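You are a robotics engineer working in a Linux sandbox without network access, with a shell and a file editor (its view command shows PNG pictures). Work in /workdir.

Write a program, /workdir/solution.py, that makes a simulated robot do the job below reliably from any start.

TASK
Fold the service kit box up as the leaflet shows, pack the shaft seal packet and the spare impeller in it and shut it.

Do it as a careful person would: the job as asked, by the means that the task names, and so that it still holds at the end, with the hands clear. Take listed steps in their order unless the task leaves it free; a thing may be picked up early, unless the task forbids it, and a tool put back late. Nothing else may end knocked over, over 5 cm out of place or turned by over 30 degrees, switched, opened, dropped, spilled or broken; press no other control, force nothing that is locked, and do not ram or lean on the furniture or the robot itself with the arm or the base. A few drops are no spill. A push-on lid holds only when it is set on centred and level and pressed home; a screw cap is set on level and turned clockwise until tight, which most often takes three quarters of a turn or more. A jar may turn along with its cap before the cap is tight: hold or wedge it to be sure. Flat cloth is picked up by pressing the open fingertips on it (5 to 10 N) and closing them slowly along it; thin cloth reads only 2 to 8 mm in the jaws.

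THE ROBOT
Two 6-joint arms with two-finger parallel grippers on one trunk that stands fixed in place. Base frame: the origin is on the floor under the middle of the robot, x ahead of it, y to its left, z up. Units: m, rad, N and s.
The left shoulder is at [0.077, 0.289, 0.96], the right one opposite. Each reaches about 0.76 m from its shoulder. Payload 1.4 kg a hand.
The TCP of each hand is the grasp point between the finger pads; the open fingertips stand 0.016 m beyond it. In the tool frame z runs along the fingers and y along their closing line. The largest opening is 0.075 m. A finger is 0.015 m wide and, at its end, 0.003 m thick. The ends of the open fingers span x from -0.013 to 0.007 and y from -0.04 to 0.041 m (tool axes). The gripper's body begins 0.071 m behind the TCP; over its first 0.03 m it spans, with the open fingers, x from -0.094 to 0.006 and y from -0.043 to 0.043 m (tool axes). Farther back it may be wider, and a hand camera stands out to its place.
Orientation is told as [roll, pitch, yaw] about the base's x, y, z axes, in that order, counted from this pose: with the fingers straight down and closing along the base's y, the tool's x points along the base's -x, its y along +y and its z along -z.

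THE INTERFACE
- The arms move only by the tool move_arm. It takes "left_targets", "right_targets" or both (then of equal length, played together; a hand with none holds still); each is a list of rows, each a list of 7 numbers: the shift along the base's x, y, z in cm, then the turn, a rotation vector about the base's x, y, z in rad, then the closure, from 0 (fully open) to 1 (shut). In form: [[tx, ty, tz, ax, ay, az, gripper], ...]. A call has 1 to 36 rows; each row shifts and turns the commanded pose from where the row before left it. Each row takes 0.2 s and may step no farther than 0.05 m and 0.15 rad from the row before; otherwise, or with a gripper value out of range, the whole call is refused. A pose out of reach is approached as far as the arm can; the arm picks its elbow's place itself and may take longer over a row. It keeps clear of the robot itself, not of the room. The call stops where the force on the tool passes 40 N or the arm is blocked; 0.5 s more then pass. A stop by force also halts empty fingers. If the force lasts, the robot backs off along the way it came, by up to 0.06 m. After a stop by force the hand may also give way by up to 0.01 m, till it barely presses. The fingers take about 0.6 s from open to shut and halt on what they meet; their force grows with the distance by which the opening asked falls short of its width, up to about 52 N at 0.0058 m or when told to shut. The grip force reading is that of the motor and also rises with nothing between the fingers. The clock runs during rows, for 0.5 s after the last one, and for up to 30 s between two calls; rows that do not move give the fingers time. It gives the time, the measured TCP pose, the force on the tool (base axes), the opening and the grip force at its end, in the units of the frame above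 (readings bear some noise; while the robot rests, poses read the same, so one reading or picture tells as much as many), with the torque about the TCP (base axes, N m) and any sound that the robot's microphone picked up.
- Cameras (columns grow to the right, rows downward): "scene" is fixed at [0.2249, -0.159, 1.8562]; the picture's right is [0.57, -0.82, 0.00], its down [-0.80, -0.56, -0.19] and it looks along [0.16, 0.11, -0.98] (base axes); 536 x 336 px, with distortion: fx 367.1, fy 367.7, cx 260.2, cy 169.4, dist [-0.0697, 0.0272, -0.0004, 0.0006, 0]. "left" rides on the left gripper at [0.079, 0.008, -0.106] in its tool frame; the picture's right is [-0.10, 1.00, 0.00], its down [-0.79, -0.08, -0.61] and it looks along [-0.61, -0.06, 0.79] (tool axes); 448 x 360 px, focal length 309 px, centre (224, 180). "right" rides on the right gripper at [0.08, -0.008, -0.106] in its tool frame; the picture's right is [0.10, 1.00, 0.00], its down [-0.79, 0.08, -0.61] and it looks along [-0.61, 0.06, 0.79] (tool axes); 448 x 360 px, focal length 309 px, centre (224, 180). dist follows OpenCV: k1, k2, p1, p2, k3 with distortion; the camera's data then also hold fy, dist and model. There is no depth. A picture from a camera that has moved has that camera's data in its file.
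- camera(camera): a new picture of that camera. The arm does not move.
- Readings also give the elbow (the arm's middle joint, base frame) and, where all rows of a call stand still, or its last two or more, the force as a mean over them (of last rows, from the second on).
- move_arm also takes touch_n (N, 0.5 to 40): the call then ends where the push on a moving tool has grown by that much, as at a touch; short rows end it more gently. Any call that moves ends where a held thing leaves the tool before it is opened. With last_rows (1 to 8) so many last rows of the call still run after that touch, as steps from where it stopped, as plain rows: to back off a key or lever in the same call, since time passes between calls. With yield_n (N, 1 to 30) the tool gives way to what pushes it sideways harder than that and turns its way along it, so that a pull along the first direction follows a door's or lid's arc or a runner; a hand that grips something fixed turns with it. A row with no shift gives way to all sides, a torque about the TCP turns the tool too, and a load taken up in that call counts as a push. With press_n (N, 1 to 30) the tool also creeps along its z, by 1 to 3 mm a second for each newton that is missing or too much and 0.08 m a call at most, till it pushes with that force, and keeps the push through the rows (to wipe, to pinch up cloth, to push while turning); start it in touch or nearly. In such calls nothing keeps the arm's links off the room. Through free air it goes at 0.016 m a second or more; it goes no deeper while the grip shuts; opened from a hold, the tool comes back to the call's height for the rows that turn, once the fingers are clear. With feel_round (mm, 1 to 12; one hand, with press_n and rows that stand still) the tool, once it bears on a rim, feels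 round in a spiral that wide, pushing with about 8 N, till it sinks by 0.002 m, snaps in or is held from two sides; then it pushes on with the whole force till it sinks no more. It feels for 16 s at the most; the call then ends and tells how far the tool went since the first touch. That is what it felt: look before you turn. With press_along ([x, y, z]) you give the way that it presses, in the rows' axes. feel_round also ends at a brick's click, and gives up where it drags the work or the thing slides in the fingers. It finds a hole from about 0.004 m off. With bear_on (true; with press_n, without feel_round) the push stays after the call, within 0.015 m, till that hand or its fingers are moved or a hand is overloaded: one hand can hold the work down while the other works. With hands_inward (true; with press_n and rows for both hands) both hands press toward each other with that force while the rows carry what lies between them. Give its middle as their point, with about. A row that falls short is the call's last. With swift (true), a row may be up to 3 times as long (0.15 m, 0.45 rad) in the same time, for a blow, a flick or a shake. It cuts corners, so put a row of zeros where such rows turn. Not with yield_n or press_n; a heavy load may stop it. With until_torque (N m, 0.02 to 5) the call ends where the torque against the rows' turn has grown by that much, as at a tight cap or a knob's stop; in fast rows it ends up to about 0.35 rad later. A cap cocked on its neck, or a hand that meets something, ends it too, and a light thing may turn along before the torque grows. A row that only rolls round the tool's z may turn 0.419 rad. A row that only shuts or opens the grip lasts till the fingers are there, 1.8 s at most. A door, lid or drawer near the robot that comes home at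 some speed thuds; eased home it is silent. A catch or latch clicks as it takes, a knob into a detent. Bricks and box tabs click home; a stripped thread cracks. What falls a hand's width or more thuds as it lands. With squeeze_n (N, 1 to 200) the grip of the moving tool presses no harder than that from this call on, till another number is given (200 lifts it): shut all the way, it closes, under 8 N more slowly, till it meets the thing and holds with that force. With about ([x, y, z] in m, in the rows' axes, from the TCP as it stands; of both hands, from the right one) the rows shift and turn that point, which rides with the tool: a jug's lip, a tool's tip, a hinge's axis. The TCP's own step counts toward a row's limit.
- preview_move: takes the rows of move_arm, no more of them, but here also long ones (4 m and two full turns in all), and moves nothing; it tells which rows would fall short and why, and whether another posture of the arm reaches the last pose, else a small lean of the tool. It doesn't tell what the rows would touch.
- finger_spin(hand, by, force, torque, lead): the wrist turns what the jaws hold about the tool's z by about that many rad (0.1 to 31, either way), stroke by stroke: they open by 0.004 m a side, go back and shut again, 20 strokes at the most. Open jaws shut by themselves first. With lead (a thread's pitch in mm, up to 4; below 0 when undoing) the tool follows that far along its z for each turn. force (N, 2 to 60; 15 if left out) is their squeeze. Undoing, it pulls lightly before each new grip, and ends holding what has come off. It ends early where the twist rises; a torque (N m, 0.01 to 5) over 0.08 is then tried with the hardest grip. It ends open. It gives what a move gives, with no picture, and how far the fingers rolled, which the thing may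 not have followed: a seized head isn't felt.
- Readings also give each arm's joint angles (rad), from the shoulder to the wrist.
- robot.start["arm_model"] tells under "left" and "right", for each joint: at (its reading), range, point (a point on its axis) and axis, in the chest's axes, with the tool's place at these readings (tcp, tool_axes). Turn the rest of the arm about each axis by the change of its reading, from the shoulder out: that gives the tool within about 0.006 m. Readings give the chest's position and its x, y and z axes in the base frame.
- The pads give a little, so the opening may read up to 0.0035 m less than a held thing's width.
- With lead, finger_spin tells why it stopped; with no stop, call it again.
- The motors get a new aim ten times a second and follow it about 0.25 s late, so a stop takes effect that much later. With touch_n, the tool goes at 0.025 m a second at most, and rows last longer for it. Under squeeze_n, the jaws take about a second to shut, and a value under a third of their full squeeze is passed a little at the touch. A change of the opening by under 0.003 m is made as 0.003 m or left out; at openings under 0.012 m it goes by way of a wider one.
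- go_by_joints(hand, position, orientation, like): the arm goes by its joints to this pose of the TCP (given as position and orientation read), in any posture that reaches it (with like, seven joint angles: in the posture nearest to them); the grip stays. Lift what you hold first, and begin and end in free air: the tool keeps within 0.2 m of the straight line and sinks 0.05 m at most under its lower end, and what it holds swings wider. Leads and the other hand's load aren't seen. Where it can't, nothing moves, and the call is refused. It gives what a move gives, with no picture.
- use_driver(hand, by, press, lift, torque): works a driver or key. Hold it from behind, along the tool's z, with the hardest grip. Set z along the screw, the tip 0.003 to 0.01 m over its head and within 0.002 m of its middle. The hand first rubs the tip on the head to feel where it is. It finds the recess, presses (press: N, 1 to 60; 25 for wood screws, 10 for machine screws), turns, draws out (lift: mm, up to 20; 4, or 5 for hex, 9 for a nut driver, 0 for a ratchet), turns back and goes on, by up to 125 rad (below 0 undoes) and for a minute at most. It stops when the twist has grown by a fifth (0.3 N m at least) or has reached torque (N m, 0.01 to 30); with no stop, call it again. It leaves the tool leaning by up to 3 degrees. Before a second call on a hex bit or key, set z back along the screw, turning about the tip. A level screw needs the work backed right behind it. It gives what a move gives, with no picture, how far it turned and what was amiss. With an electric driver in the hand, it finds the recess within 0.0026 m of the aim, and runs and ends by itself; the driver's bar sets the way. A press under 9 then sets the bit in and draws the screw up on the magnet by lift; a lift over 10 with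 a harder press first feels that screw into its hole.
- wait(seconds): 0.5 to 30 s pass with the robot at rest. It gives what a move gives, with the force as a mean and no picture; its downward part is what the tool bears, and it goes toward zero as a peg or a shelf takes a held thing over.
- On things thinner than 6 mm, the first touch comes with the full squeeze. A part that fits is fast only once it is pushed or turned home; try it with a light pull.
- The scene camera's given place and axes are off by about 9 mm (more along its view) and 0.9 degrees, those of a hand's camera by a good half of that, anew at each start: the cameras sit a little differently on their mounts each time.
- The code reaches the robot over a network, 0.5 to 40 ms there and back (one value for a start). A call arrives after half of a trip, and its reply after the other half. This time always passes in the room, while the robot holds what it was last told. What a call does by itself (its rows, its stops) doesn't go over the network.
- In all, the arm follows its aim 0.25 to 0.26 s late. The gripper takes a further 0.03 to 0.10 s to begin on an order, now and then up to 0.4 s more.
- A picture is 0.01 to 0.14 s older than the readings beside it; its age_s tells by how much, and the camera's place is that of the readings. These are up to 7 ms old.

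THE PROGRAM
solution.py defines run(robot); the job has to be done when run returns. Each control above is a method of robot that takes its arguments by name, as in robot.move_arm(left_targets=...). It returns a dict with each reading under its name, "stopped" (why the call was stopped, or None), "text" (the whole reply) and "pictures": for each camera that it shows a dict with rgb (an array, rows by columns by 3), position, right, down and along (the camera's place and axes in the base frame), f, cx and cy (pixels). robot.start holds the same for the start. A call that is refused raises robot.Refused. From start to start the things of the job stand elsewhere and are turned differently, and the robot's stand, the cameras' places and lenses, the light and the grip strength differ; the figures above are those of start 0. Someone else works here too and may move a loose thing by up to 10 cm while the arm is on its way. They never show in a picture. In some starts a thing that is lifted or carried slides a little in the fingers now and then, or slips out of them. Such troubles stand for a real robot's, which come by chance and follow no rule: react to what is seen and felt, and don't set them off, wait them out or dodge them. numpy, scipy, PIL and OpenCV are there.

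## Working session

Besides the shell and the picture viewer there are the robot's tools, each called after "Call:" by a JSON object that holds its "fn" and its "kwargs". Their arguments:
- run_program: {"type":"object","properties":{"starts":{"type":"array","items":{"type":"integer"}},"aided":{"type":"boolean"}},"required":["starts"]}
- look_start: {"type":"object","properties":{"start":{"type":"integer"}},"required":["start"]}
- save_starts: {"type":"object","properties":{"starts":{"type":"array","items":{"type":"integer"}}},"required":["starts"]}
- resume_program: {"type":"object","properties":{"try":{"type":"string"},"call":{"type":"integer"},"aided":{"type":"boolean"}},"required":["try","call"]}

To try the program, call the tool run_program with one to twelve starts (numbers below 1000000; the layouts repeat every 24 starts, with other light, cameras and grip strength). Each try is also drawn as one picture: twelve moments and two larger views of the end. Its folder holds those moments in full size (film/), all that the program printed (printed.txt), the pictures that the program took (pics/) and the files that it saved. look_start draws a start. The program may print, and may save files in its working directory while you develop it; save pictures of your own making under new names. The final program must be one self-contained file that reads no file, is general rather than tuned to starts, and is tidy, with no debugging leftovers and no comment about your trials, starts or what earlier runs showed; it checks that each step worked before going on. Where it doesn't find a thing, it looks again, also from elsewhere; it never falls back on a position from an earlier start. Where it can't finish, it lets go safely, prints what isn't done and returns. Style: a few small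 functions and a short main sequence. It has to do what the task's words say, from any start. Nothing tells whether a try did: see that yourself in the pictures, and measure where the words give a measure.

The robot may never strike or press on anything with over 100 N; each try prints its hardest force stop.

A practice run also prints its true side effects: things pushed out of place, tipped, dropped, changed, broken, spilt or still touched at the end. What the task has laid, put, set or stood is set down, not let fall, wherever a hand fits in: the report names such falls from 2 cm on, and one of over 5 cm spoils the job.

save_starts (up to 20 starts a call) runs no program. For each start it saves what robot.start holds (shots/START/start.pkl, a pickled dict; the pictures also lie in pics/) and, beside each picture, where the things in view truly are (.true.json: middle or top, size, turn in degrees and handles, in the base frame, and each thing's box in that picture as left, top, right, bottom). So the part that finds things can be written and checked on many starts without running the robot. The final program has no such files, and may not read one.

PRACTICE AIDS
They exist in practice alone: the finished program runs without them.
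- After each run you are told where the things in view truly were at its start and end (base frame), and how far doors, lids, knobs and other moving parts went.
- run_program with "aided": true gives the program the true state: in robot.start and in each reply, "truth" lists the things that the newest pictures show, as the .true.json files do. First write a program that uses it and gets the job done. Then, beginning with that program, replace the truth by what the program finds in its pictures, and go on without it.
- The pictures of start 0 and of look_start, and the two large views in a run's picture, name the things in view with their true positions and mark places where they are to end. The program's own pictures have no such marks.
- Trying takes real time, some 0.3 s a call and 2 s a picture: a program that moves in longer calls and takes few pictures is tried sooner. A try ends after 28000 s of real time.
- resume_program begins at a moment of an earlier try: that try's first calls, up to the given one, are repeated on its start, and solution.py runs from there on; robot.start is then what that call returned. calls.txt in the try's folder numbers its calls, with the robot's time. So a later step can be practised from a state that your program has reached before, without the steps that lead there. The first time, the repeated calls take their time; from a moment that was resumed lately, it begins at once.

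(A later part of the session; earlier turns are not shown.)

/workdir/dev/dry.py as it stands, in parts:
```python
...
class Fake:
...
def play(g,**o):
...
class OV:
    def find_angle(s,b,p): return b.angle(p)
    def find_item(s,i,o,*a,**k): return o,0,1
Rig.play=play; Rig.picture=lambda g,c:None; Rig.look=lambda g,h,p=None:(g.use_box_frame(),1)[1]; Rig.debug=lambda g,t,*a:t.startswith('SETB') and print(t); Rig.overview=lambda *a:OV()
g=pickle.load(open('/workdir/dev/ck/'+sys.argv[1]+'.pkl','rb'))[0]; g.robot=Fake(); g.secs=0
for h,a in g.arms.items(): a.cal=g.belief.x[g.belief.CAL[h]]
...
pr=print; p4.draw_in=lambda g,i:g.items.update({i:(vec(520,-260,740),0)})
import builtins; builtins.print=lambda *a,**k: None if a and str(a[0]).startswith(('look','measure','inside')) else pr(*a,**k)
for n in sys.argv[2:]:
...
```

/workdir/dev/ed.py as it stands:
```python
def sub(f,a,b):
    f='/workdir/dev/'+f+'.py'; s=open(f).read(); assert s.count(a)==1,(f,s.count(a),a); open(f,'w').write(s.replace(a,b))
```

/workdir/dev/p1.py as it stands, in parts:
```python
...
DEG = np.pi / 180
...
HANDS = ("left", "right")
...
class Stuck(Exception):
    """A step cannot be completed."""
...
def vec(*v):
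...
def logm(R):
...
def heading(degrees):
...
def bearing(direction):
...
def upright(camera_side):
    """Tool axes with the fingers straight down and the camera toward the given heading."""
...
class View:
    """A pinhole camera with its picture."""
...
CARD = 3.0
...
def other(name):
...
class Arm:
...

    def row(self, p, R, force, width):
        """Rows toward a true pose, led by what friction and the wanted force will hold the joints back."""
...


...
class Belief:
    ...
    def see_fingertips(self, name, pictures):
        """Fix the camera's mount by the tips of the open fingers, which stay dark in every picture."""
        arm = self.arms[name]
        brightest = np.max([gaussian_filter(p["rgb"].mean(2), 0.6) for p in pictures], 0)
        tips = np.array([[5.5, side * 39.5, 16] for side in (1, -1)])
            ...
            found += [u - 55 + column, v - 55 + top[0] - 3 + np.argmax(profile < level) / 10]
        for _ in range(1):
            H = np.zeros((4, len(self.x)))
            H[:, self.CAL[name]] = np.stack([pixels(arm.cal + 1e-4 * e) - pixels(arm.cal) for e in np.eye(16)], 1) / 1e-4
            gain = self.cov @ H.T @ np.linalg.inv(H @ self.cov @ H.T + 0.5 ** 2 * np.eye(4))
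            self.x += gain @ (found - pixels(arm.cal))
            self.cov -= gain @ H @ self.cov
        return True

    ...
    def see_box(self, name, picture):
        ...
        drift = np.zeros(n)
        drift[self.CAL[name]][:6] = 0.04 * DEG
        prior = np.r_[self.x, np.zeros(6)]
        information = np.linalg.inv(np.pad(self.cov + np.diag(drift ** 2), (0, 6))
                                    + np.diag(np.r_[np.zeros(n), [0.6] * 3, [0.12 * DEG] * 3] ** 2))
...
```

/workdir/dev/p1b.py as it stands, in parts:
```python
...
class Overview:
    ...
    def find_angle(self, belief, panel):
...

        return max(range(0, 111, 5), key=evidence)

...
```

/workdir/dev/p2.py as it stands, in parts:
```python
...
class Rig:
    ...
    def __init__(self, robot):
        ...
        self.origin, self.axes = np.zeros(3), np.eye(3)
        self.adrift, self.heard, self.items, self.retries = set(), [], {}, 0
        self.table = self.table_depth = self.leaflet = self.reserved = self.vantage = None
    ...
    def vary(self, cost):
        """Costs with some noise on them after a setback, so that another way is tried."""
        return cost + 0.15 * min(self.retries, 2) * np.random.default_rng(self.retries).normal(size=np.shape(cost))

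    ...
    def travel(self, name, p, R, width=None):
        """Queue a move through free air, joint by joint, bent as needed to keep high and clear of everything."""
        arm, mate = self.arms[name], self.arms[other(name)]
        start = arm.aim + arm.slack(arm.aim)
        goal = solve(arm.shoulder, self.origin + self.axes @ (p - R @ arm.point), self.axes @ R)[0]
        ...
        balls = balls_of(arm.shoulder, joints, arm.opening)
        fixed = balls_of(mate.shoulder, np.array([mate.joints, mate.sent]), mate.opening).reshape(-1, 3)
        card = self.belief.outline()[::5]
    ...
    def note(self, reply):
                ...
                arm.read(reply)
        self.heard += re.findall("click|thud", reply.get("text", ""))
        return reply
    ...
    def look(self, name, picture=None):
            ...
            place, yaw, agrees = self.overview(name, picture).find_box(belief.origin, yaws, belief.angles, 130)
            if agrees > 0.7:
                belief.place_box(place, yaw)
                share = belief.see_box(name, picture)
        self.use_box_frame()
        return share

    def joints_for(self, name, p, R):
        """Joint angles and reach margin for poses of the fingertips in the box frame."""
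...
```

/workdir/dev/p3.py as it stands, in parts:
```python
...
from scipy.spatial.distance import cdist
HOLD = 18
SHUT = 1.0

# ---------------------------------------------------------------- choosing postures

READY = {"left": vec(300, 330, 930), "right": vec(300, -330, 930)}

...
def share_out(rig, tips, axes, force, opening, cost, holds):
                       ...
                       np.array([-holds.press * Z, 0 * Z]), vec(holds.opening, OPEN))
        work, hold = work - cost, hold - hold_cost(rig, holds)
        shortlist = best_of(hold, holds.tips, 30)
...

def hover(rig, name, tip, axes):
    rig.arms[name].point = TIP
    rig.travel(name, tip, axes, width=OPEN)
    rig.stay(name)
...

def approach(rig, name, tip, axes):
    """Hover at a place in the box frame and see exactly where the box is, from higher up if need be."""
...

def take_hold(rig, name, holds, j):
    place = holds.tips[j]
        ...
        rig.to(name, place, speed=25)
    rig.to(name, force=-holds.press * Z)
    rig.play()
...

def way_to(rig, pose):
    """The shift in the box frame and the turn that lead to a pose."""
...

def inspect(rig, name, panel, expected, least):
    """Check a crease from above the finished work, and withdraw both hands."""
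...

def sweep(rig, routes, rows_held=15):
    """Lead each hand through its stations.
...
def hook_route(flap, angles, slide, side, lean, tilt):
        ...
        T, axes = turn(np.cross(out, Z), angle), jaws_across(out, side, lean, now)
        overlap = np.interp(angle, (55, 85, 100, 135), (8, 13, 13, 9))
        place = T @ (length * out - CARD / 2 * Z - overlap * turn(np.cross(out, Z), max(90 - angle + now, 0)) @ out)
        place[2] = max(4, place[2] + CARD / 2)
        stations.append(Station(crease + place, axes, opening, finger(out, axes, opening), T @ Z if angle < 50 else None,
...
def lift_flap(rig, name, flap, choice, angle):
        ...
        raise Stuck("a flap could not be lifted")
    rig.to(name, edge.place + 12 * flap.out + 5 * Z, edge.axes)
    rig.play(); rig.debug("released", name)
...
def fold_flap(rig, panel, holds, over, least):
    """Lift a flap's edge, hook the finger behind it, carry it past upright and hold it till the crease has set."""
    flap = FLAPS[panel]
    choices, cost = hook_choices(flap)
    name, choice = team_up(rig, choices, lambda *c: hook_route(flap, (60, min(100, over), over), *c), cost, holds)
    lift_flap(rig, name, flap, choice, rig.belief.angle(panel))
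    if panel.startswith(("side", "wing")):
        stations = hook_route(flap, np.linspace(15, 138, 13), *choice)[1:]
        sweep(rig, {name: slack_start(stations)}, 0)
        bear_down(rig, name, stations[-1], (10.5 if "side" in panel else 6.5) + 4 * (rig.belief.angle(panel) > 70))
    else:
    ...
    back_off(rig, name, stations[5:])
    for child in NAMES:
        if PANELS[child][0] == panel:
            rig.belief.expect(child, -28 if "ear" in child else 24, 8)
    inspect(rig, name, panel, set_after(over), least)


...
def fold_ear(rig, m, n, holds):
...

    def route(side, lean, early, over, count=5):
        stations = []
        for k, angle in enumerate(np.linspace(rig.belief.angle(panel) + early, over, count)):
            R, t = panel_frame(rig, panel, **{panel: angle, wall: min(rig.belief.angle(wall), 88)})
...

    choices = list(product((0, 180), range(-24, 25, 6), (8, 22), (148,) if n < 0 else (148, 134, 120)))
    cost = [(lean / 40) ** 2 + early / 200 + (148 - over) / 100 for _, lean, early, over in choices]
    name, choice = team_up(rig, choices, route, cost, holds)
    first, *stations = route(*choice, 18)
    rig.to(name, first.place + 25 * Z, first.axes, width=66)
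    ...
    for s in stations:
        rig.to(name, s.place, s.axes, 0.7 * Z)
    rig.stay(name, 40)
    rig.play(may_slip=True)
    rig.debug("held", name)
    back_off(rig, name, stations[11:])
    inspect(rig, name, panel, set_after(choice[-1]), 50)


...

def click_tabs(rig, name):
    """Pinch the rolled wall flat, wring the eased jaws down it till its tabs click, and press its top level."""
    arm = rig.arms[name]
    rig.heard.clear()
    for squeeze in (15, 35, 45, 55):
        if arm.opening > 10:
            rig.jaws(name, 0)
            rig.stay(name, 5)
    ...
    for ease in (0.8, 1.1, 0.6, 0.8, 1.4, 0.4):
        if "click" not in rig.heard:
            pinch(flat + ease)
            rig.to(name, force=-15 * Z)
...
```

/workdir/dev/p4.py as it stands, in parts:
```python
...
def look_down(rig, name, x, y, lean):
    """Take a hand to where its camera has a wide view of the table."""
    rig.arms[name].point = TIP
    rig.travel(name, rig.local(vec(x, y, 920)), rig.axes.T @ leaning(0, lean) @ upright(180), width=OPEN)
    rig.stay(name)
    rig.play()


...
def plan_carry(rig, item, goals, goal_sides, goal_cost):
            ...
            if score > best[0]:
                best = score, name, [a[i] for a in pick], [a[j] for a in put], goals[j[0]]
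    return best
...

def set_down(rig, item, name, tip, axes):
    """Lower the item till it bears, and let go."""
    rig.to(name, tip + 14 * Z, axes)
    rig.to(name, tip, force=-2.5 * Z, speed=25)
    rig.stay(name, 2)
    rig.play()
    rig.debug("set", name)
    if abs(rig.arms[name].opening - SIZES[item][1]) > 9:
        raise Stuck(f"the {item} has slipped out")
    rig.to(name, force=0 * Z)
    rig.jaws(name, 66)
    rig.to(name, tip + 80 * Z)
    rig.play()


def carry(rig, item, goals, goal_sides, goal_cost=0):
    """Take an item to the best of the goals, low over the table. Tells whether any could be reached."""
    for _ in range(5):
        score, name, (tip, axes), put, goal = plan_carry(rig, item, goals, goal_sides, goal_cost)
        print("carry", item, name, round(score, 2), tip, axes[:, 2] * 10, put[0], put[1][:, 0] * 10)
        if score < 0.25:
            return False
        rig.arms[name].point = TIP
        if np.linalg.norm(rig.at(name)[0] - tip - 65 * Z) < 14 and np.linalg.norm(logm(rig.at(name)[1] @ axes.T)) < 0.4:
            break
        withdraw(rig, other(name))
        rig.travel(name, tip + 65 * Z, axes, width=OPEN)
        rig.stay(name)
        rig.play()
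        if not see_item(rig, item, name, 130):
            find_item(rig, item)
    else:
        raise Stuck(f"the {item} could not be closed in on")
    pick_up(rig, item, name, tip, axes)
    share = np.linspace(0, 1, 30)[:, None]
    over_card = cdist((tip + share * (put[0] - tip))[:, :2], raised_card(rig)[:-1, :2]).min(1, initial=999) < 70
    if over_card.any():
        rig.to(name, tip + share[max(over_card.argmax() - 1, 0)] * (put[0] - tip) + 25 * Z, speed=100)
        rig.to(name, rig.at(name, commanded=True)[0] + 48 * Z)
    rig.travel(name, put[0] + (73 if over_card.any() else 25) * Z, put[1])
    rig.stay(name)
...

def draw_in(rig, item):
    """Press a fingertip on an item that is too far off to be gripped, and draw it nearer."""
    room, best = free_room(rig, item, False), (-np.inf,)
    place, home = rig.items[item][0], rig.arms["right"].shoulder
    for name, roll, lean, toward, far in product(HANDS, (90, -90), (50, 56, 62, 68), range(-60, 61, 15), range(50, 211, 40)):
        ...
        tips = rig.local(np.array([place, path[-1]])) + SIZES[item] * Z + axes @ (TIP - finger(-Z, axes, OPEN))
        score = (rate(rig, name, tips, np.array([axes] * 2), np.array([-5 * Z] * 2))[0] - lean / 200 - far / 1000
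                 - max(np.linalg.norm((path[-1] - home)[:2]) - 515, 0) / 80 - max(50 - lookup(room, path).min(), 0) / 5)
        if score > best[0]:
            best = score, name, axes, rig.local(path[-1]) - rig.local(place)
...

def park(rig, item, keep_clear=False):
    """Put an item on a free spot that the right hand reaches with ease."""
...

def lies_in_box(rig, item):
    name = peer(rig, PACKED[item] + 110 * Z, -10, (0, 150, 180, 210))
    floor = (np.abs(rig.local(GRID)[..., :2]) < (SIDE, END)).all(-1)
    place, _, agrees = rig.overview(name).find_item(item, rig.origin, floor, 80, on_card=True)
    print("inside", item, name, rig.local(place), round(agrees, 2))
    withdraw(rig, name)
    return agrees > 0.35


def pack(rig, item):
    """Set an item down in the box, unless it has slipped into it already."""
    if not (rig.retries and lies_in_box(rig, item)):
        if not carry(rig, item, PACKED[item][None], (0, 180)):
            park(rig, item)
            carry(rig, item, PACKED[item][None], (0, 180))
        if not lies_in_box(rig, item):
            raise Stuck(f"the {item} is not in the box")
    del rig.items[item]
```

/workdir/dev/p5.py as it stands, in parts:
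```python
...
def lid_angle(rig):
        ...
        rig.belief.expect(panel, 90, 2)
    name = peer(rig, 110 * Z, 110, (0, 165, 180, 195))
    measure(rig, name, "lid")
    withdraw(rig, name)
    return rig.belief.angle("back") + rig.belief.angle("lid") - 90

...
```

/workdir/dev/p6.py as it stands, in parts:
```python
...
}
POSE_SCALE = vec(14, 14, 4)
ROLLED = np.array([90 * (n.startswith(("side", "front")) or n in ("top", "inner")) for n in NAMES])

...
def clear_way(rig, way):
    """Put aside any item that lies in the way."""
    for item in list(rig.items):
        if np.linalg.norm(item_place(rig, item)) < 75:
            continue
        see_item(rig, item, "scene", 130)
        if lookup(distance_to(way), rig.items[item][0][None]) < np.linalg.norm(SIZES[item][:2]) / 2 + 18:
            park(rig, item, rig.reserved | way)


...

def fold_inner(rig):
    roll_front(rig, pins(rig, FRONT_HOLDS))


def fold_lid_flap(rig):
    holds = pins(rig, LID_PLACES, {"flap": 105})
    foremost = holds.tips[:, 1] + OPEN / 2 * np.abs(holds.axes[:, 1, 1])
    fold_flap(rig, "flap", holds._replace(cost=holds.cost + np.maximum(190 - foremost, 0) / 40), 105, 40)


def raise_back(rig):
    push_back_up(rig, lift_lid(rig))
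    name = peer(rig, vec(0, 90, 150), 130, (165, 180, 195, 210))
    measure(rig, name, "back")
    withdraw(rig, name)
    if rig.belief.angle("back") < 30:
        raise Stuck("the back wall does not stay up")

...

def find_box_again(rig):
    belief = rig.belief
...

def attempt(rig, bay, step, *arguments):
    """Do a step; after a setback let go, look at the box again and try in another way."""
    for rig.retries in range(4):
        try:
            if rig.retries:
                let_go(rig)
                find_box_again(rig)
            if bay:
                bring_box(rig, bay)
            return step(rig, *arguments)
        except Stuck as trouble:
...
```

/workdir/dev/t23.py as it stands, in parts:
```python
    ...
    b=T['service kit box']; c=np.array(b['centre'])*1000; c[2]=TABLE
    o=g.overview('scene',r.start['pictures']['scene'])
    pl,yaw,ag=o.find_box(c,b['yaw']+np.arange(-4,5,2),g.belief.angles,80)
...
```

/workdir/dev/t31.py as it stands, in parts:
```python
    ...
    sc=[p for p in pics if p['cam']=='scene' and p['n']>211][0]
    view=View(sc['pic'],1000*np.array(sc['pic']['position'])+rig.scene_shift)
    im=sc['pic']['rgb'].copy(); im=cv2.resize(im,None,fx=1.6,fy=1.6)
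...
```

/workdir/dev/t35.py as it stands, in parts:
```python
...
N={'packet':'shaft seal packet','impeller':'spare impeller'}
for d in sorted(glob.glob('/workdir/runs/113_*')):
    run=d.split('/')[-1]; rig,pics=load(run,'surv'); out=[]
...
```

```bash
cd /workdir/dev; python - <<'EOF'
from ed import sub
# ---- p1
sub('p1','''        for _ in range(1):
            H = np.zeros((4, len(self.x)))
            H[:, self.CAL[name]] = np.stack([pixels(arm.cal + 1e-4 * e) - pixels(arm.cal) for e in np.eye(16)], 1) / 1e-4
            gain = self.cov @ H.T @ np.linalg.inv(H @ self.cov @ H.T + 0.5 ** 2 * np.eye(4))
            self.x += gain @ (found - pixels(arm.cal))
            self.cov -= gain @ H @ self.cov
''','''        H = np.zeros((4, len(self.x)))
        H[:, self.CAL[name]] = np.stack([pixels(arm.cal + 1e-4 * e) - pixels(arm.cal) for e in np.eye(16)], 1) / 1e-4
        gain = self.cov @ H.T @ np.linalg.inv(H @ self.cov @ H.T + 0.5 ** 2 * np.eye(4))
        self.x += gain @ (found - pixels(arm.cal))
        self.cov -= gain @ H @ self.cov
''')
sub('p1','''        drift[self.CAL[name]][:6] = 0.04 * DEG
''','''        drift[self.CAL[name]][:6] = 0.04 * DEG
        drift[self.ANGLES] = 2.0 * (np.abs(self.angles) > 10) * (np.diag(self.cov)[self.ANGLES] < 9)
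''')
sub('p1','''    def row(self, p, R, force, width):''','''    def give(self, direction):
        """How far the hand is held back for each newton that it exerts in a direction."""
        tcp, R, axes, points = chain(self.shoulder, self.aim)
        lever = np.cross(axes, tcp + R @ self.point - points)
        return np.linalg.norm(lever.T @ (lever @ direction / STIFFNESS))

    def row(self, p, R, force, width):''')
sub('p1b','range(0, 111, 5), key=evidence','range(-40 * ("ear" in panel), 111, 5), key=evidence')
# ---- p2
sub('p2','self.adrift, self.heard, self.items, self.retries = set(), [], {}, 0','self.adrift, self.items, self.clicks, self.retries = set(), {}, 0, 0')
sub('p2','''        self.heard += re.findall("click|thud", reply.get("text", ""))''','''        self.clicks += reply.get("text", "").count("click")''')
sub('p2','0.15 * min(self.retries, 2) *','0.07 * self.retries *')
sub('p2','''            if agrees > 0.7:
                belief.place_box(place, yaw)
                share = belief.see_box(name, picture)
''','''            if agrees > 0.7:
                kept = belief.x.copy(), belief.cov.copy(), share
                belief.place_box(place, yaw)
                share = belief.see_box(name, picture)
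                if share < max(kept[2], 0.55):
                    belief.x[:], belief.cov, share = kept
''')
# ---- p3
s=open('p3.py').read()
a=s.index('def approach('); b=s.index('def take_hold(')
s=s[:a]+'''def peer(rig, place, distance, sides, hands=HANDS):
    """Hover near a place, with a camera on one of its sides and turned toward it. Returns the hand."""
    choices = list(product(sides, (0, 12, 24)))
    tips = np.array([place + distance * heading(side) for side, _ in choices])
    axes = np.array([leaning(side, -lean) @ upright(side) for side, lean in choices])
    scores = []
    for name in hands:
        score, balls = rate(rig, name, tips[:, None], axes[:, None], np.zeros((1, 3)))
        scores.append(score + np.minimum(gaps(balls[:, 0], rig.arms[other(name)].balls()) / 10 - 3, 0))
    hand, i = np.unravel_index(rig.vary(np.array(scores)).argmax(), np.shape(scores))
    print("peer", hands[hand], round(scores[hand][i], 2), choices[i])
    hover(rig, hands[hand], tips[i], axes[i])
    return hands[hand]


def approach(rig, name, tip, axes):
    """Hover at a place in the box frame and see exactly where the box is, from elsewhere if need be."""
    origin = rig.origin
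    for view in range(3):
        if view < 2:
            hover(rig, name, tip + 70 * view * Z, axes)
        else:
            peer(rig, vec(0, 30, 170), 60, range(0, 360, 30), (name,))
        share = rig.look(name)
        print("look", name, round(share, 2))
        if share > 0.55:
            break
    else:
        raise Stuck("the box's outline is not to be seen")
    if np.linalg.norm(rig.origin - origin) > 35:
        raise Stuck("the box is not where it was")
    if view:
        hover(rig, name, tip, axes)


'''+s[b:]
a=s.index('def inspect('); b=s.index('def sweep(')
s=s[:b]+'''def review(rig, panel):
    """Look along a crease and return its angle."""
    R, t = panel_frame(rig, panel)
    _, _, axis, outline = PANELS[panel]
    middle, axis = R @ vec(*np.mean(outline, 0), 0) + t, R @ axis
    above = middle * [1, 1, 0] + 140 * Z
    if abs(axis[2]) > 0.7:
        name = peer(rig, above, 0, range(0, 360, 30))
    else:
        name = peer(rig, above, 125, bearing(axis) + vec(-15, 0, 15, 165, 180, 195))
    measure(rig, name, panel)
    withdraw(rig, name, other(name))
    return rig.belief.angle(panel)


'''+s[b:]
open('p3.py','w').write(s)
sub('p1','''    def give(self''','''    def balls(self):
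        """The balls that cover the arm, as it stands and as it is commanded."""
        return balls_of(self.shoulder, np.array([self.joints, self.sent]), self.opening)

    def give(self''')
sub('p2','''        arm, mate = self.arms[name], self.arms[other(name)]
        start''','''        arm = self.arms[name]
        start''')
sub('p2','''balls_of(mate.shoulder, np.array([mate.joints, mate.sent]), mate.opening).reshape(-1, 3)''','''self.arms[other(name)].balls().reshape(-1, 3)''')
sub('p3','rig.to(name, force=-holds.press * Z)','rig.to(name, force=-min(holds.press, MOST_GIVE / rig.arms[name].give(Z)) * Z)')
sub('p3','HOLD = 18\n','HOLD = 18\nMOST_GIVE = 118.0\n')
sub('p3','hold - hold_cost(rig, holds)','hold - rig.vary(hold_cost(rig, holds))')
sub('p3','(55, 85, 100, 135), (8, 13, 13, 9))','(35, 55, 85, 100, 135), (11, 8, 13, 13, 9))')
sub('p3','place[2] = max(4, place[2] + CARD / 2)','place[2] = max(2, place[2] + CARD / 2)')
sub('p3','edge.place + 12 * flap.out + 5 * Z, edge.axes','edge.place + 12 * flap.out + 2 * Z, edge.axes')
sub('p3','''    flap = FLAPS[panel]
    choices, cost = hook_choices(flap)
''','''    if rig.retries and review(rig, panel) > least + 2:
        return
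    flap = FLAPS[panel]
    choices, cost = hook_choices(flap)
''')
sub('p3','''    lift_flap(rig, name, flap, choice, rig.belief.angle(panel))
''','''    for child in NAMES:
        if PANELS[child][0] == panel:
            rig.belief.expect(child, -28 if "ear" in child else 24, 12)
    lift_flap(rig, name, flap, choice, rig.belief.angle(panel))
''')
sub('p3','''    for child in NAMES:
        if PANELS[child][0] == panel:
            rig.belief.expect(child, -28 if "ear" in child else 24, 8)
''','')
sub('p3','else 6.5) + 4','else 5) + 4')
# ears
sub('p3','''    choices = list(product((0, 180), range(-24, 25, 6), (8, 22), (148,) if n < 0 else (148, 134, 120)))
    cost = [(lean / 40) ** 2 + early / 200 + (148 - over) / 100 for _, lean, early, over in choices]
    name, choice = team_up(rig, choices, route, cost, holds)
''','''    if rig.retries and review(rig, panel) > 85:
        return
    choices = list(product((0, 180), range(-24, 25, 6), (8, 22)))
    name, choice = team_up(rig, choices, route, [(lean / 40) ** 2 + early / 200 for _, lean, early in choices], holds)
''')
sub('p3','def route(side, lean, early, over, count=5):','def route(side, lean, early, count=5):')
sub('p3','np.linspace(rig.belief.angle(panel) + early, over, count)','np.linspace(rig.belief.angle(panel) + early, 148, count)')
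sub('p3','''        rig.to(name, s.place, s.axes, 0.7 * Z)
    rig.stay(name, 40)
    rig.play(may_slip=True)
    rig.debug("held", name)
    back_off(rig, name, stations[11:])
    inspect(rig, name, panel, set_after(choice[-1]), 50)
''','''        rig.to(name, s.place, s.axes, 0.7 * Z)
    sweep(rig, {name: [stations[-1]._replace(force=0.7 * Z)] * 3}, 30)
    back_off(rig, name, stations[11:])
    inspect(rig, name, panel, set_after(148), 82)
''')
# roll
sub('p3','''    rig.heard.clear()
''','')
sub('p3','''        if "click" not in rig.heard:
            pinch''','''        if rig.clicks < 2:
            pinch''')
sub('p3','''    if "click" not in rig.heard:
        raise''','''    if rig.clicks < 2:
        raise''')
sub('p3','''    click_tabs(rig, name)
    for panel in ("top", "inner", "front ear+", "front ear-", "side+", "side-"):
        rig.belief.expect(panel, 90, 1.5)
    inspect(rig, name, "front", 90, 80)
    rig.belief.expect("front", 90, 1)

''','''    for panel in ("top", "inner"):
        rig.belief.expect(panel, 90, 20)
    rig.belief.expect("front", 90, 5)
    click_tabs(rig, name)
    withdraw(rig, name, other(name))
''')
sub('p6','''def fold_inner(rig):
    roll_front(rig, pins(rig, FRONT_HOLDS))
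''','''def fold_inner(rig):
    if rig.clicks < 2:
        if rig.retries:
            fold_front(rig)
        roll_front(rig, pins(rig, FRONT_HOLDS))
    rig.belief.loosen(3, 1)
    for panel in np.array(NAMES)[ROLLED > 0]:
        rig.belief.expect(panel, 90, 1.5)
''')
sub('p6','''    push_back_up(rig, lift_lid(rig))
    name = peer(rig, vec(0, 90, 150), 130, (165, 180, 195, 210))
    measure(rig, name, "back")
    withdraw(rig, name)
    if rig.belief.angle("back") < 30:
''','''    if rig.retries:
        rig.belief.expect("lid", rig.belief.angle("lid"), 20)
    if not rig.retries or review(rig, "back") < 32:
        push_back_up(rig, lift_lid(rig))
    if review(rig, "back") < 30:
''')
sub('p6','for rig.retries in range(4):','for rig.retries in range(5):')
sub('p5','''    name = peer(rig, 110 * Z, 110, (0, 165, 180, 195))
    measure(rig, name, "lid")
    withdraw(rig, name)
    return rig.belief.angle("back") + rig.belief.angle("lid") - 90''','''    return review(rig, "lid") + rig.belief.angle("back") - 90''')
EOF
grep -n "heard" p[1-6].py p1b.py dry.py; grep -n "def sweep" -A22 p3.py | head -5
```

```text
dry.py:18:    g.rows={h:[] for h in HANDS}; g.heard.append('click')
385:def sweep(rig, routes, rows_held=15):
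386-    """Lead each hand through its stations.
387-
388-    A soft arm only keeps to its path if it is led by the card's resistance, so that push is corrected on the way.
389-    """
```

```bash
cd /workdir/dev; python - <<'EOF'
from ed import sub
sub('p3','''    for child in NAMES:
        if PANELS[child][0] == panel:
            rig.belief.expect(child, -28 if "ear" in child else 24, 12)
    lift_flap(rig, name, flap, choice, rig.belief.angle(panel))
''','''    lift_flap(rig, name, flap, choice, rig.belief.angle(panel))
    for child in NAMES:
        if PANELS[child][0] == panel:
            rig.belief.expect(child, -28 if "ear" in child else 24, 10)
''')
sub('dry',"g.heard.append('click')","g.clicks+=sys._getframe(1).f_code.co_name=='click_tabs'")
sub('dry',"g.robot=Fake(); g.secs=0","g.robot=Fake(); g.secs=0; g.clicks=0")
s=open('p4.py').read()
a=s.index('def set_down('); b=s.index('def draw_in(')
s=s[:a]+'''def set_down(rig, item, name, tip, axes):
    """Lower the item till it bears, and let go. Tells whether it got all the way down."""
    rig.to(name, tip + 30 * Z, axes)
    rig.stay(name)
    rig.play()
    if rig.at(name)[0][2] < tip[2] + 38:
        rig.to(name, tip + 12 * Z)
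        rig.to(name, tip, force=-2.5 * Z, speed=25)
        rig.stay(name, 2)
        rig.play()
    rig.debug("set", name)
    if abs(rig.arms[name].opening - SIZES[item][1]) > 9:
        raise Stuck(f"the {item} has slipped out")
    down = rig.at(name)[0][2] < tip[2] + 10
    rig.to(name, force=0 * Z)
    if down:
        rig.jaws(name, 66)
    rig.to(name, tip + (80 if down else 120) * Z)
    rig.play()
    return down


def close_in(rig, item, *goal):
    """Bring a hand over the item, going by its own camera. Returns the plan for carrying it, or None."""
    for _ in range(5):
        score, name, (tip, axes), put = plan_carry(rig, item, *goal)
        print("carry", item, name, round(score, 2), tip, axes[:, 2] * 10, put[0], put[1][:, 0] * 10)
        if score < 0.25:
            return None
        rig.arms[name].point, over = TIP, tip + 20 * Z - 50 * axes[:, 2]
        if np.linalg.norm(rig.at(name)[0] - over) < 16 and np.linalg.norm(logm(rig.at(name)[1] @ axes.T)) < 0.4:
            return name, (tip, axes), put
        withdraw(rig, other(name))
        hover(rig, name, over, axes)
        if not see_item(rig, item, name, 130):
            find_item(rig, item)
    raise Stuck(f"the {item} could not be closed in on")


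def carry(rig, item, goals, goal_sides, goal_cost=0):
    """Take an item to the best of the goals, low over the table. Tells whether any could be reached."""
    plan = close_in(rig, item, goals, goal_sides, goal_cost)
    if not plan:
        return False
    name, (tip, axes), (goal, put) = plan
    pick_up(rig, item, name, tip, axes)
    way = np.linspace(tip, goal, 30)
    over_card = cdist(way[:, :2], raised_card(rig)[:-1, :2]).min(1, initial=999) < 70
    if over_card.any():
        rig.to(name, way[max(over_card.argmax() - 1, 0)] + 25 * Z, speed=100)
        rig.to(name, rig.at(name, commanded=True)[0] + 48 * Z)
    hover(rig, name, goal + (73 if over_card.any() else 25) * Z, put, width=0)
    for _ in range(3):
        if np.linalg.norm(goal) < SIDE:
            before = rig.origin
            share = rig.look(name)
            print("look", name, round(share, 2), rig.origin - before)
            rig.to(name, goal + 73 * Z, put)
        rig.debug("carried", name)
        if set_down(rig, item, name, goal, put):
            rig.items[item] = rig.origin + rig.axes @ (goal * [1, 1, 0]), rig.items[item][1] + logm(put @ axes.T)[2] / DEG
            return True
    hover(rig, name, tip + 73 * Z, axes, width=0)
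    set_down(rig, item, name, tip, axes)
    raise Stuck(f"the {item} could not be set down")


'''+s[b:]
open('p4.py','w').write(s)
sub('p4',"best = score, name, [a[i] for a in pick], [a[j] for a in put], goals[j[0]]","best = score, name, [a[i] for a in pick], [a[j] for a in put]")
sub('p3','''def hover(rig, name, tip, axes):
    rig.arms[name].point = TIP
    rig.travel(name, tip, axes, width=OPEN)''','''def hover(rig, name, tip, axes, width=OPEN):
    rig.arms[name].point = TIP
    rig.travel(name, tip, axes, width)''')
sub('p4','''    rig.arms[name].point = TIP
    rig.travel(name, rig.local(vec(x, y, 920)), rig.axes.T @ leaning(0, lean) @ upright(180), width=OPEN)
    rig.stay(name)
    rig.play()
''','''    hover(rig, name, rig.local(vec(x, y, 920)), rig.axes.T @ leaning(0, lean) @ upright(180))
''')
sub('p4','''    room, best = free_room(rig, item, False), (-np.inf,)
''','''    room, card, best = free_room(rig, item, False), rig.belief.outline()[::3], (-np.inf,)
''')
sub('p4','''        score = (rate(rig, name, tips, np.array([axes] * 2), np.array([-5 * Z] * 2))[0] - lean / 200 - far / 1000
                 - max(np.linalg.norm((path[-1] - home)[:2]) - 515, 0) / 80 - max(50 - lookup(room, path).min(), 0) / 5)
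''','''        score, balls = rate(rig, name, np.linspace(*tips, 4), np.array([axes] * 4), np.array([-5 * Z] * 4))
        gap = min((cdist(balls[:4].reshape(-1, 3), card).min(1) - np.tile(RADII, 4)).min() + 35, lookup(room, path).min())
        score -= lean / 200 + far / 1000 + max(np.linalg.norm((path[-1] - home)[:2]) - 515, 0) / 80 + max(50 - gap, 0) / 5
''')
sub('p4','''    name = peer(rig, PACKED[item] + 110 * Z, -10, (0, 150, 180, 210))
    floor = (np.abs(rig.local(GRID)[..., :2]) < (SIDE, END)).all(-1)
    place, _, agrees = rig.overview(name).find_item(item, rig.origin, floor, 80, on_card=True)
    print("inside", item, name, rig.local(place), round(agrees, 2))
    withdraw(rig, name)
''','''    name = peer(rig, PACKED[item] + 110 * Z, -10, (0, 150, 180, 210))
    picture = rig.picture(name)
    rig.belief.loosen(3, 1)
    share = rig.look(name, picture)
    floor = (np.abs(rig.local(GRID)[..., :2]) < (SIDE, END)).all(-1)
    place, _, agrees = rig.overview(name, picture).find_item(item, rig.origin, floor, 80, on_card=True)
    print("inside", item, name, rig.local(place), round(agrees, 2), round(share, 2))
    withdraw(rig, name, other(name))
''')
sub('p4','''            park(rig, item)
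            carry(''','''            park(rig, item)
            find_box_again(rig)
            carry(''')
s=open('p6.py').read()
a=s.index('def find_box_again('); b=s.index('def attempt(')
f=s[a:b]; open('p6.py','w').write(s[:a]+s[b:])
sub('p6','POSE_SCALE = vec(14, 14, 4)\n','')
sub('p3','def way_to(',f+'def way_to(')
sub('p3','READY = {','POSE_SCALE = vec(14, 14, 4)\nREADY = {')
EOF
cd ..; python dev/dry.py 113_start23_surv room sm sp em ep front roll bp bm flap wm wp back pk pi shut 2>&1 | cut -c1-150 | tail -60
```

```text
right [ 0.8  1.  97.2] (0, 0, 8) hold [ 40. 210.   3.] [  0.   0. -10.] [-8.7  5.   0. ]
== ep 1.2 61
bring front [374.5 -10.   12.1] [411.5  60.6  26.9]
slide left 1.46 [-86.5  -9.6  26.5] [50.9 61.2  0. ] 15
right [ 1.2  0.7 40.6] (-12, 0, 6, -28) hold [ 0.  55.   6.5] [-0.  -5.9 -8.1] [ 0.   8.1 -5.9]
== front 0.9 65
right [ 1.4  0.7 32.6] (0, 0, 6, 20) hold [-25.   55.    4.2] [-1.  -1.8 -9.8] [-4.9 -8.5  2.1]
== roll 0.9 66
left [ 0.7  0.7 23.7] (0, 12, 8) hold [-86.5 -28.8  26.5] [ 0.   5.  -8.7] [-0.  -8.7 -5. ]
== bp 0.4 46
bring flap [411.5  60.5  26.9] [449.3  49.2  27.2]
slide left 1.47 [-86.5  -9.6  26.5] [ 28.6 -27.1   0. ] 0
right [ 0.7  1.  30.1] (180, 12, 8) hold [ 60. 235.   3.] [  0.   0. -10.] [-8.7  5.   0. ]
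== bm 1.6 59
left [ 1.2  0.7 21.9] (0, 180, 6, -28) hold [-40.  165.    6.5] [ 4.2  4.2 -8.1] [-5.7 -5.7 -5.9]
== flap 0.9 49
bring wing- [449.3  49.2  27.2] [525.1 -25.4  33.9]
slide left 1.4 [-86.5  48.   26.5] [  33.4 -101.     0. ] 7
right [ 1.1  0.9 26.6] (0, 0, -6, -28) hold [ 60.  235.    4.2] [-1.8  1.  -9.8] [-8.5  4.9  2.1]
  GAP 3
  GAP 12
  GAP 11
  GAP 12
  GAP 13
  GAP 13
  GAP 12
  GAP 15
== wm 1.7 95
bring wing+ [525.2 -25.5  33.9] [485.8   0.   39. ]
slide left 1.41 [-86.5  48.   26.5] [-18.4  43.1   0. ] 5
left [ 1.2  0.8 23.9] (0, 180, 6, -28) hold [-30. 215.   3.] [ 1.7  0.  -9.8] [ -0. -10.  -0.]
  GAP -6
  GAP 12
== wp 1.1 97
bring back [485.9  -0.   39. ] [420.3  40.   10. ]
slide left 1.44 [-86.5  48.   26.5] [-25.8  72.4   0. ] -29
left [  0.9   0.1 121. ] (0, 180, -6) hold [-86.5  -9.6  26.5] [ 0.   6.4 -7.7] [-0.  -7.7 -6.4]
left 0.95 (0, 180, 0, -27)
peer left 0.95 (np.float64(165.0), 0)
== back 1.0 87
carry packet right -7.88 [ 170.4 -214.8    1.6] [-0.2  2.6 -9.7] [32.9  3.   4.6] [-9.7  0.  -2.6]
carry packet right -7.84 [ 170.6 -217.3    0.5] [  0.1  -0.9 -10. ] [  57.  -253.7    0.5] [-10.    0.   -0.9]
carry packet right 1.19 [  47.2 -313.     1. ] [ 1.7 -0.3 -9.8] [  47.2 -312.8    1. ] [-9.8  0.  -1.7]
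carry packet right 1.19 [  47.2 -313.     1. ] [ 1.7 -0.3 -9.8] [  47.2 -312.8    1. ] [-9.8  0.  -1.7]
Traceback (most recent call last):
  File "/workdir/dev/dry.py", line 29, in <module>
    t=time.time(); getattr(S,n+'_')(g); print('==',n,round(time.time()-t,1),round(g.secs)); g.secs=0
                   ~~~~~~~~~~~~~~~~^^^
  File "/workdir/solution.py", line 16, in f
    def f(g): attempt(g,*step[1:])
              ~~~~~~~^^^^^^^^^^^^^
  File "/workdir/dev/p6.py", line 219, in attempt
    return step(rig, *arguments)
  File "/workdir/dev/p4.py", line 233, in pack
    find_box_again(rig)
    ~~~~~~~~~~~~~~^^^^^
  File "/workdir/dev/p3.py", line 226, in find_box_again
    place, yaw, agrees = rig.overview("scene").find_box(belief.origin, belief.x[3] + np.arange(-40, 41, 2), belief.angles, 160)
                         ^^^^^^^^^^^^^^^^^^^^^^^^^^^^^^
AttributeError: 'OV' object has no attribute 'find_box'
```

```bash
cd /workdir/dev; python - <<'EOF'
from ed import sub
sub('dry',"    def find_item(s","    def find_box(s,o,y,*a): return o,np.mean(y),1\n    def find_item(s")
sub('dry',"('look','measure','inside')","('look','measure','inside','again')")
s=open('p4.py').read()
a=s.index('def park('); b=s.index('def lies_in_box(')
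s=s[:a]+'''def put_aside(rig, item, keep_clear=False):
    """Take an item to a free spot that the right hand reaches with ease, or else draw it nearer."""
    room, spots = free_room(rig, item, keep_clear)[::5, ::5], GRID[::5, ::5]
    cost = (np.maximum(np.linalg.norm((spots - rig.arms["right"].shoulder)[..., :2], axis=2) - 480, 0) / 200
            + np.linalg.norm(spots - rig.items[item][0], axis=2) / 1500 + np.maximum(62 - room, 0) / 25)
    best = np.argsort(cost, None)[:6]
    if not carry(rig, item, rig.local(spots.reshape(-1, 3)[best]) * [1, 1, 0], range(0, 360, 30), cost.flat[best] / 2):
        draw_in(rig, item)
    withdraw(rig, *HANDS)
    find_box_again(rig)


'''+s[b:]
a=s.index('def pack(')
s=s[:a]+'''def pack(rig, item):
    """Set an item down in the box, unless it has slipped into it already."""
    if not (rig.retries and lies_in_box(rig, item)):
        for _ in range(5):
            if carry(rig, item, PACKED[item][None], (0, 180)):
                break
            put_aside(rig, item)
        if not lies_in_box(rig, item):
            raise Stuck(f"the {item} is not in the box")
    del rig.items[item]
'''
open('p4.py','w').write(s)
sub('p4','''    pick_up(rig, item, name, tip, axes)
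    way''','''    pick_up(rig, item, name, tip, axes)
    whence = rig.arms[name].pose()
    way''')
sub('p4','''    hover(rig, name, tip + 73 * Z, axes, width=0)
''','''    tip, axes = rig.local(whence[0]), rig.axes.T @ whence[1]
    hover(rig, name, tip + 73 * Z, axes, width=0)
''')
sub('p6','''    for item in list(rig.items):
        if np.linalg.norm(item_place(rig, item)) < 75:
            continue
        see_item(rig, item, "scene", 130)
        if lookup(distance_to(way), rig.items[item][0][None]) < np.linalg.norm(SIZES[item][:2]) / 2 + 18:
            park(rig, item, rig.reserved | way)
''','''    for item in rig.items:
        for _ in range(3):
            if np.linalg.norm(item_place(rig, item)) < 75:
                break
            see_item(rig, item, "scene", 130)
            if lookup(distance_to(way), rig.items[item][0][None]) > np.linalg.norm(SIZES[item][:2]) / 2 + 18:
                break
            put_aside(rig, item, rig.reserved | way)
''')
EOF
cd ..; python dev/dry.py 113_start23_back pk pi shut 2>&1 | cut -c1-150 | tail -30; python dev/t23.py >/dev/null
```

```text
carry packet right -7.73 [ 172.4 -217.4    1.6] [ 0.3 -2.6 -9.7] [32.9  3.   4.6] [-9.7  0.  -2.6]
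carry packet right -7.68 [ 172.2 -215.5    0. ] [  0.   0. -10.] [  30.6 -185.2    0. ] [-10.   0.   0.]
carry packet right -3.04 [  51.2 -311.     2.5] [ 4.2 -0.8 -9.1] [34.3  3.   5.5] [-9.1  0.  -4.2]
carry packet right -2.9 [  48.  -310.5    0. ] [  0.   0. -10.] [ -38.  -335.2    0. ] [-10.   0.   0.]
carry packet right -3.04 [  51.2 -311.     2.5] [ 4.2 -0.8 -9.1] [34.3  3.   5.5] [-9.1  0.  -4.2]
carry packet right -2.9 [  48.  -310.5    0. ] [  0.   0. -10.] [ -38.  -335.2    0. ] [-10.   0.   0.]
carry packet right -3.04 [  51.2 -311.     2.5] [ 4.2 -0.8 -9.1] [34.3  3.   5.5] [-9.1  0.  -4.2]
carry packet right -2.9 [  48.  -310.5    0. ] [  0.   0. -10.] [ -38.  -335.2    0. ] [-10.   0.   0.]
carry packet right -3.04 [  51.2 -311.     2.5] [ 4.2 -0.8 -9.1] [34.3  3.   5.5] [-9.1  0.  -4.2]
carry packet right -2.9 [  48.  -310.5    0. ] [  0.   0. -10.] [ -38.  -335.2    0. ] [-10.   0.   0.]
peer right 1.0 (210, 24)
== pk 0.7 7
carry impeller right 1.13 [  41.7 -285.4    1. ] [ 1.7 -0.  -9.8] [-39.8   3.    4. ] [-9.8  0.  -1.7]
carry impeller right 1.13 [  41.7 -285.4    1. ] [ 1.7 -0.  -9.8] [-39.8   3.    4. ] [-9.8  0.  -1.7]
peer right 0.99 (210, 12)
== pi 0.3 22
left 0.94 (0, 180, 0)
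right 0.97 (0, 0, 0)
peer right 0.96 (np.float64(195.0), 0)
== shut 0.5 83
```

View /workdir/dev/out/m.png

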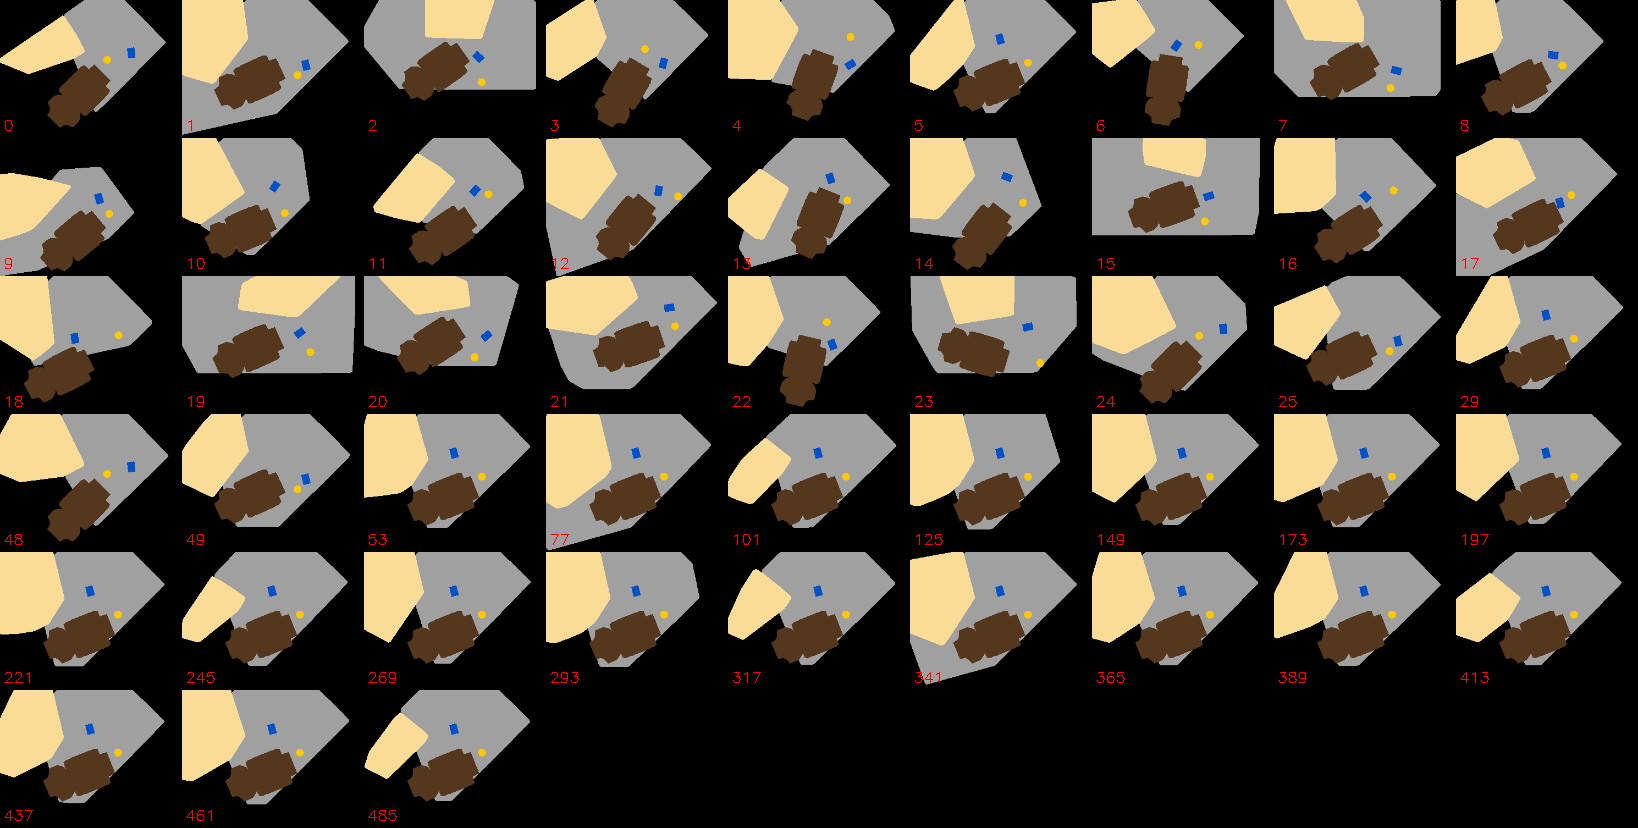

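```bash
cd /workdir/dev; cat > t36.py <<'EOF'
from t31 import *
import glob
ims=[]
for d in sorted(glob.glob('/workdir/runs/113_*')):
    run=d.split('/')[-1]; rig,pics=load(run,'surv'); k=run.split('start')[1]
    st=pickle.load(open(f'/workdir/shots/{k}/start.pkl','rb')); before=st['pictures']['scene']
    old=rig.table.copy(); rig.table=None
    for a in rig.arms.values(): a.read(st)
    hidden=rig.hidden(View(before)); p=pics[0]
    for a in rig.arms.values(): a.read(p['r'])
    picture=dict(p['pic'],rgb=np.where(hidden[...,None],p['pic']['rgb'],before['rgb']))
    map_table(rig,rig.overview('scene',picture,hidden)); map_table(rig,rig.overview('scene',picture,hidden))
    q=[q for q in pics if q['cam']=='right' and q['n']<32][-1]
    for a in rig.arms.values(): a.read(q['r'])
    rig.table=filled(rig.table|rig.overview('right',q['pic']).find_table(rig.table))
    view=View(picture,1000*np.array(picture['position'])+rig.scene_shift); im=picture['rgb'].copy()
    for m,col in ((old,(0,0,255)),(rig.table,(255,0,0))):
        c=max(cv2.findContours(m.astype(np.uint8),cv2.RETR_EXTERNAL,cv2.CHAIN_APPROX_NONE)[0],key=len)[:,0]
        for u,v in view.project(GRID[c[:,1],c[:,0]]): cv2.circle(im,(int(u),int(v)),0,col,-1)
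    cv2.putText(im,k,(3,20),0,0.6,(255,255,0),2); ims.append(im)
ims+=[ims[0]*0]*(-len(ims)%3)
cv2.imwrite('out/m.png',np.vstack([np.hstack(ims[i:i+3]) for i in range(0,len(ims),3)])[...,::-1])
EOF
python t36.py
```

```text
(no output)
```

View /workdir/dev/out/m.png

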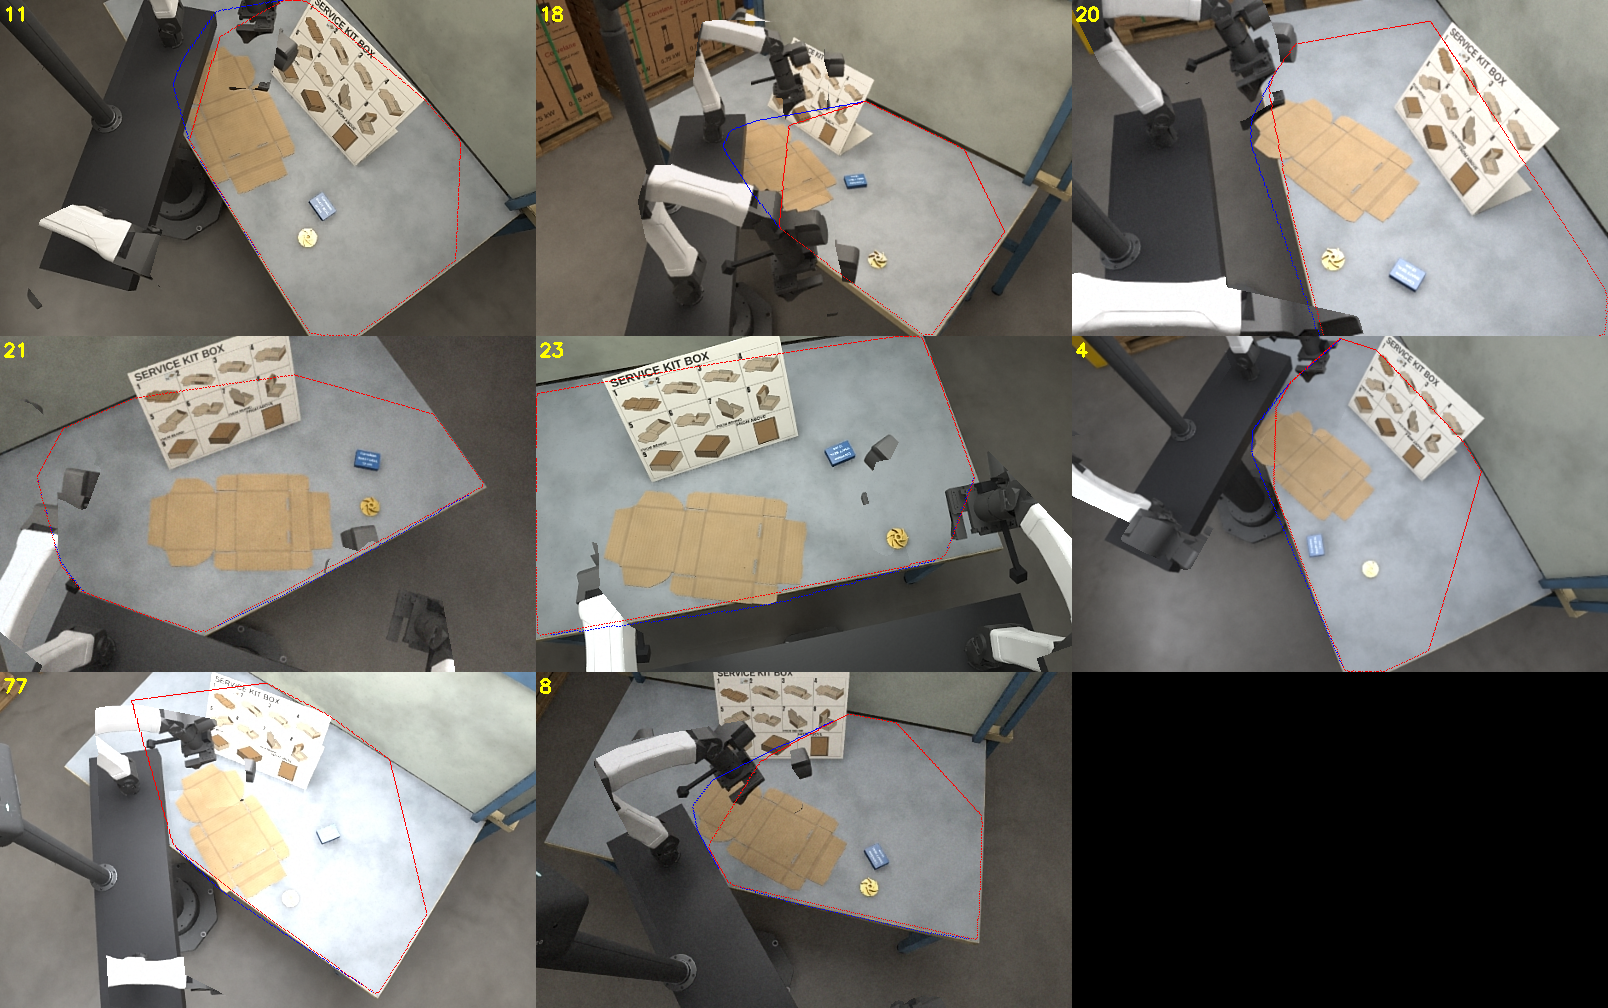

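```bash
cd /workdir/dev; python - <<'EOF'
from ed import sub
sub('p6','''    rig.table, rig.leaflet = filled(table), overview.find_leaflet(box, table)''','''    rig.table, rig.leaflet = filled(table | ~grown(~box, 12)), overview.find_leaflet(box, table | box)''')
sub('p4','''    whence = rig.arms[name].pose()
''','''    whence = rig.arms[name].pose()
''')
sub('p3','print("peer", hands[hand], round(scores[hand][i], 2), choices[i])','print("peer", hands[hand], round(scores[hand][i], 2), np.array(choices[i]))')
EOF
python t36.py; python -c "
import cv2; im=cv2.imread('out/m.png'); cv2.imwrite('out/m.png',im[:336,536:])"; cd ..; python dev/dry.py 113_start77_back pk pi 2>&1 | cut -c1-150 | tail
```

```text
carry packet left -4.75 [296.  -47.9   4.2] [ 7.  -0.6 -7.1] [38.   3.   7.2] [-7.1  0.  -7.1]
carry packet left -4.64 [296.  -47.9   4.2] [ 7.  -0.6 -7.1] [  65.7 -170.7    4.2] [-3.5  6.1 -7.1]
carry packet right 1.11 [  22.7 -299.     1.6] [ 2.5 -0.8 -9.7] [32.9  3.   4.6] [-9.7  0.  -2.6]
carry packet right 1.11 [  22.7 -299.     1.6] [ 2.5 -0.8 -9.7] [32.9  3.   4.6] [-9.7  0.  -2.6]
peer right 0.99 [210  24]
== pk 0.4 22
carry impeller right 1.15 [  78.1 -252.9    1. ] [ 1.7 -0.  -9.8] [-39.8   3.    4. ] [-9.8  0.  -1.7]
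carry impeller right 1.15 [  78.1 -252.9    1. ] [ 1.7 -0.  -9.8] [-39.8   3.    4. ] [-9.8  0.  -1.7]
peer right 1.0 [210   0]
== pi 0.3 22
```

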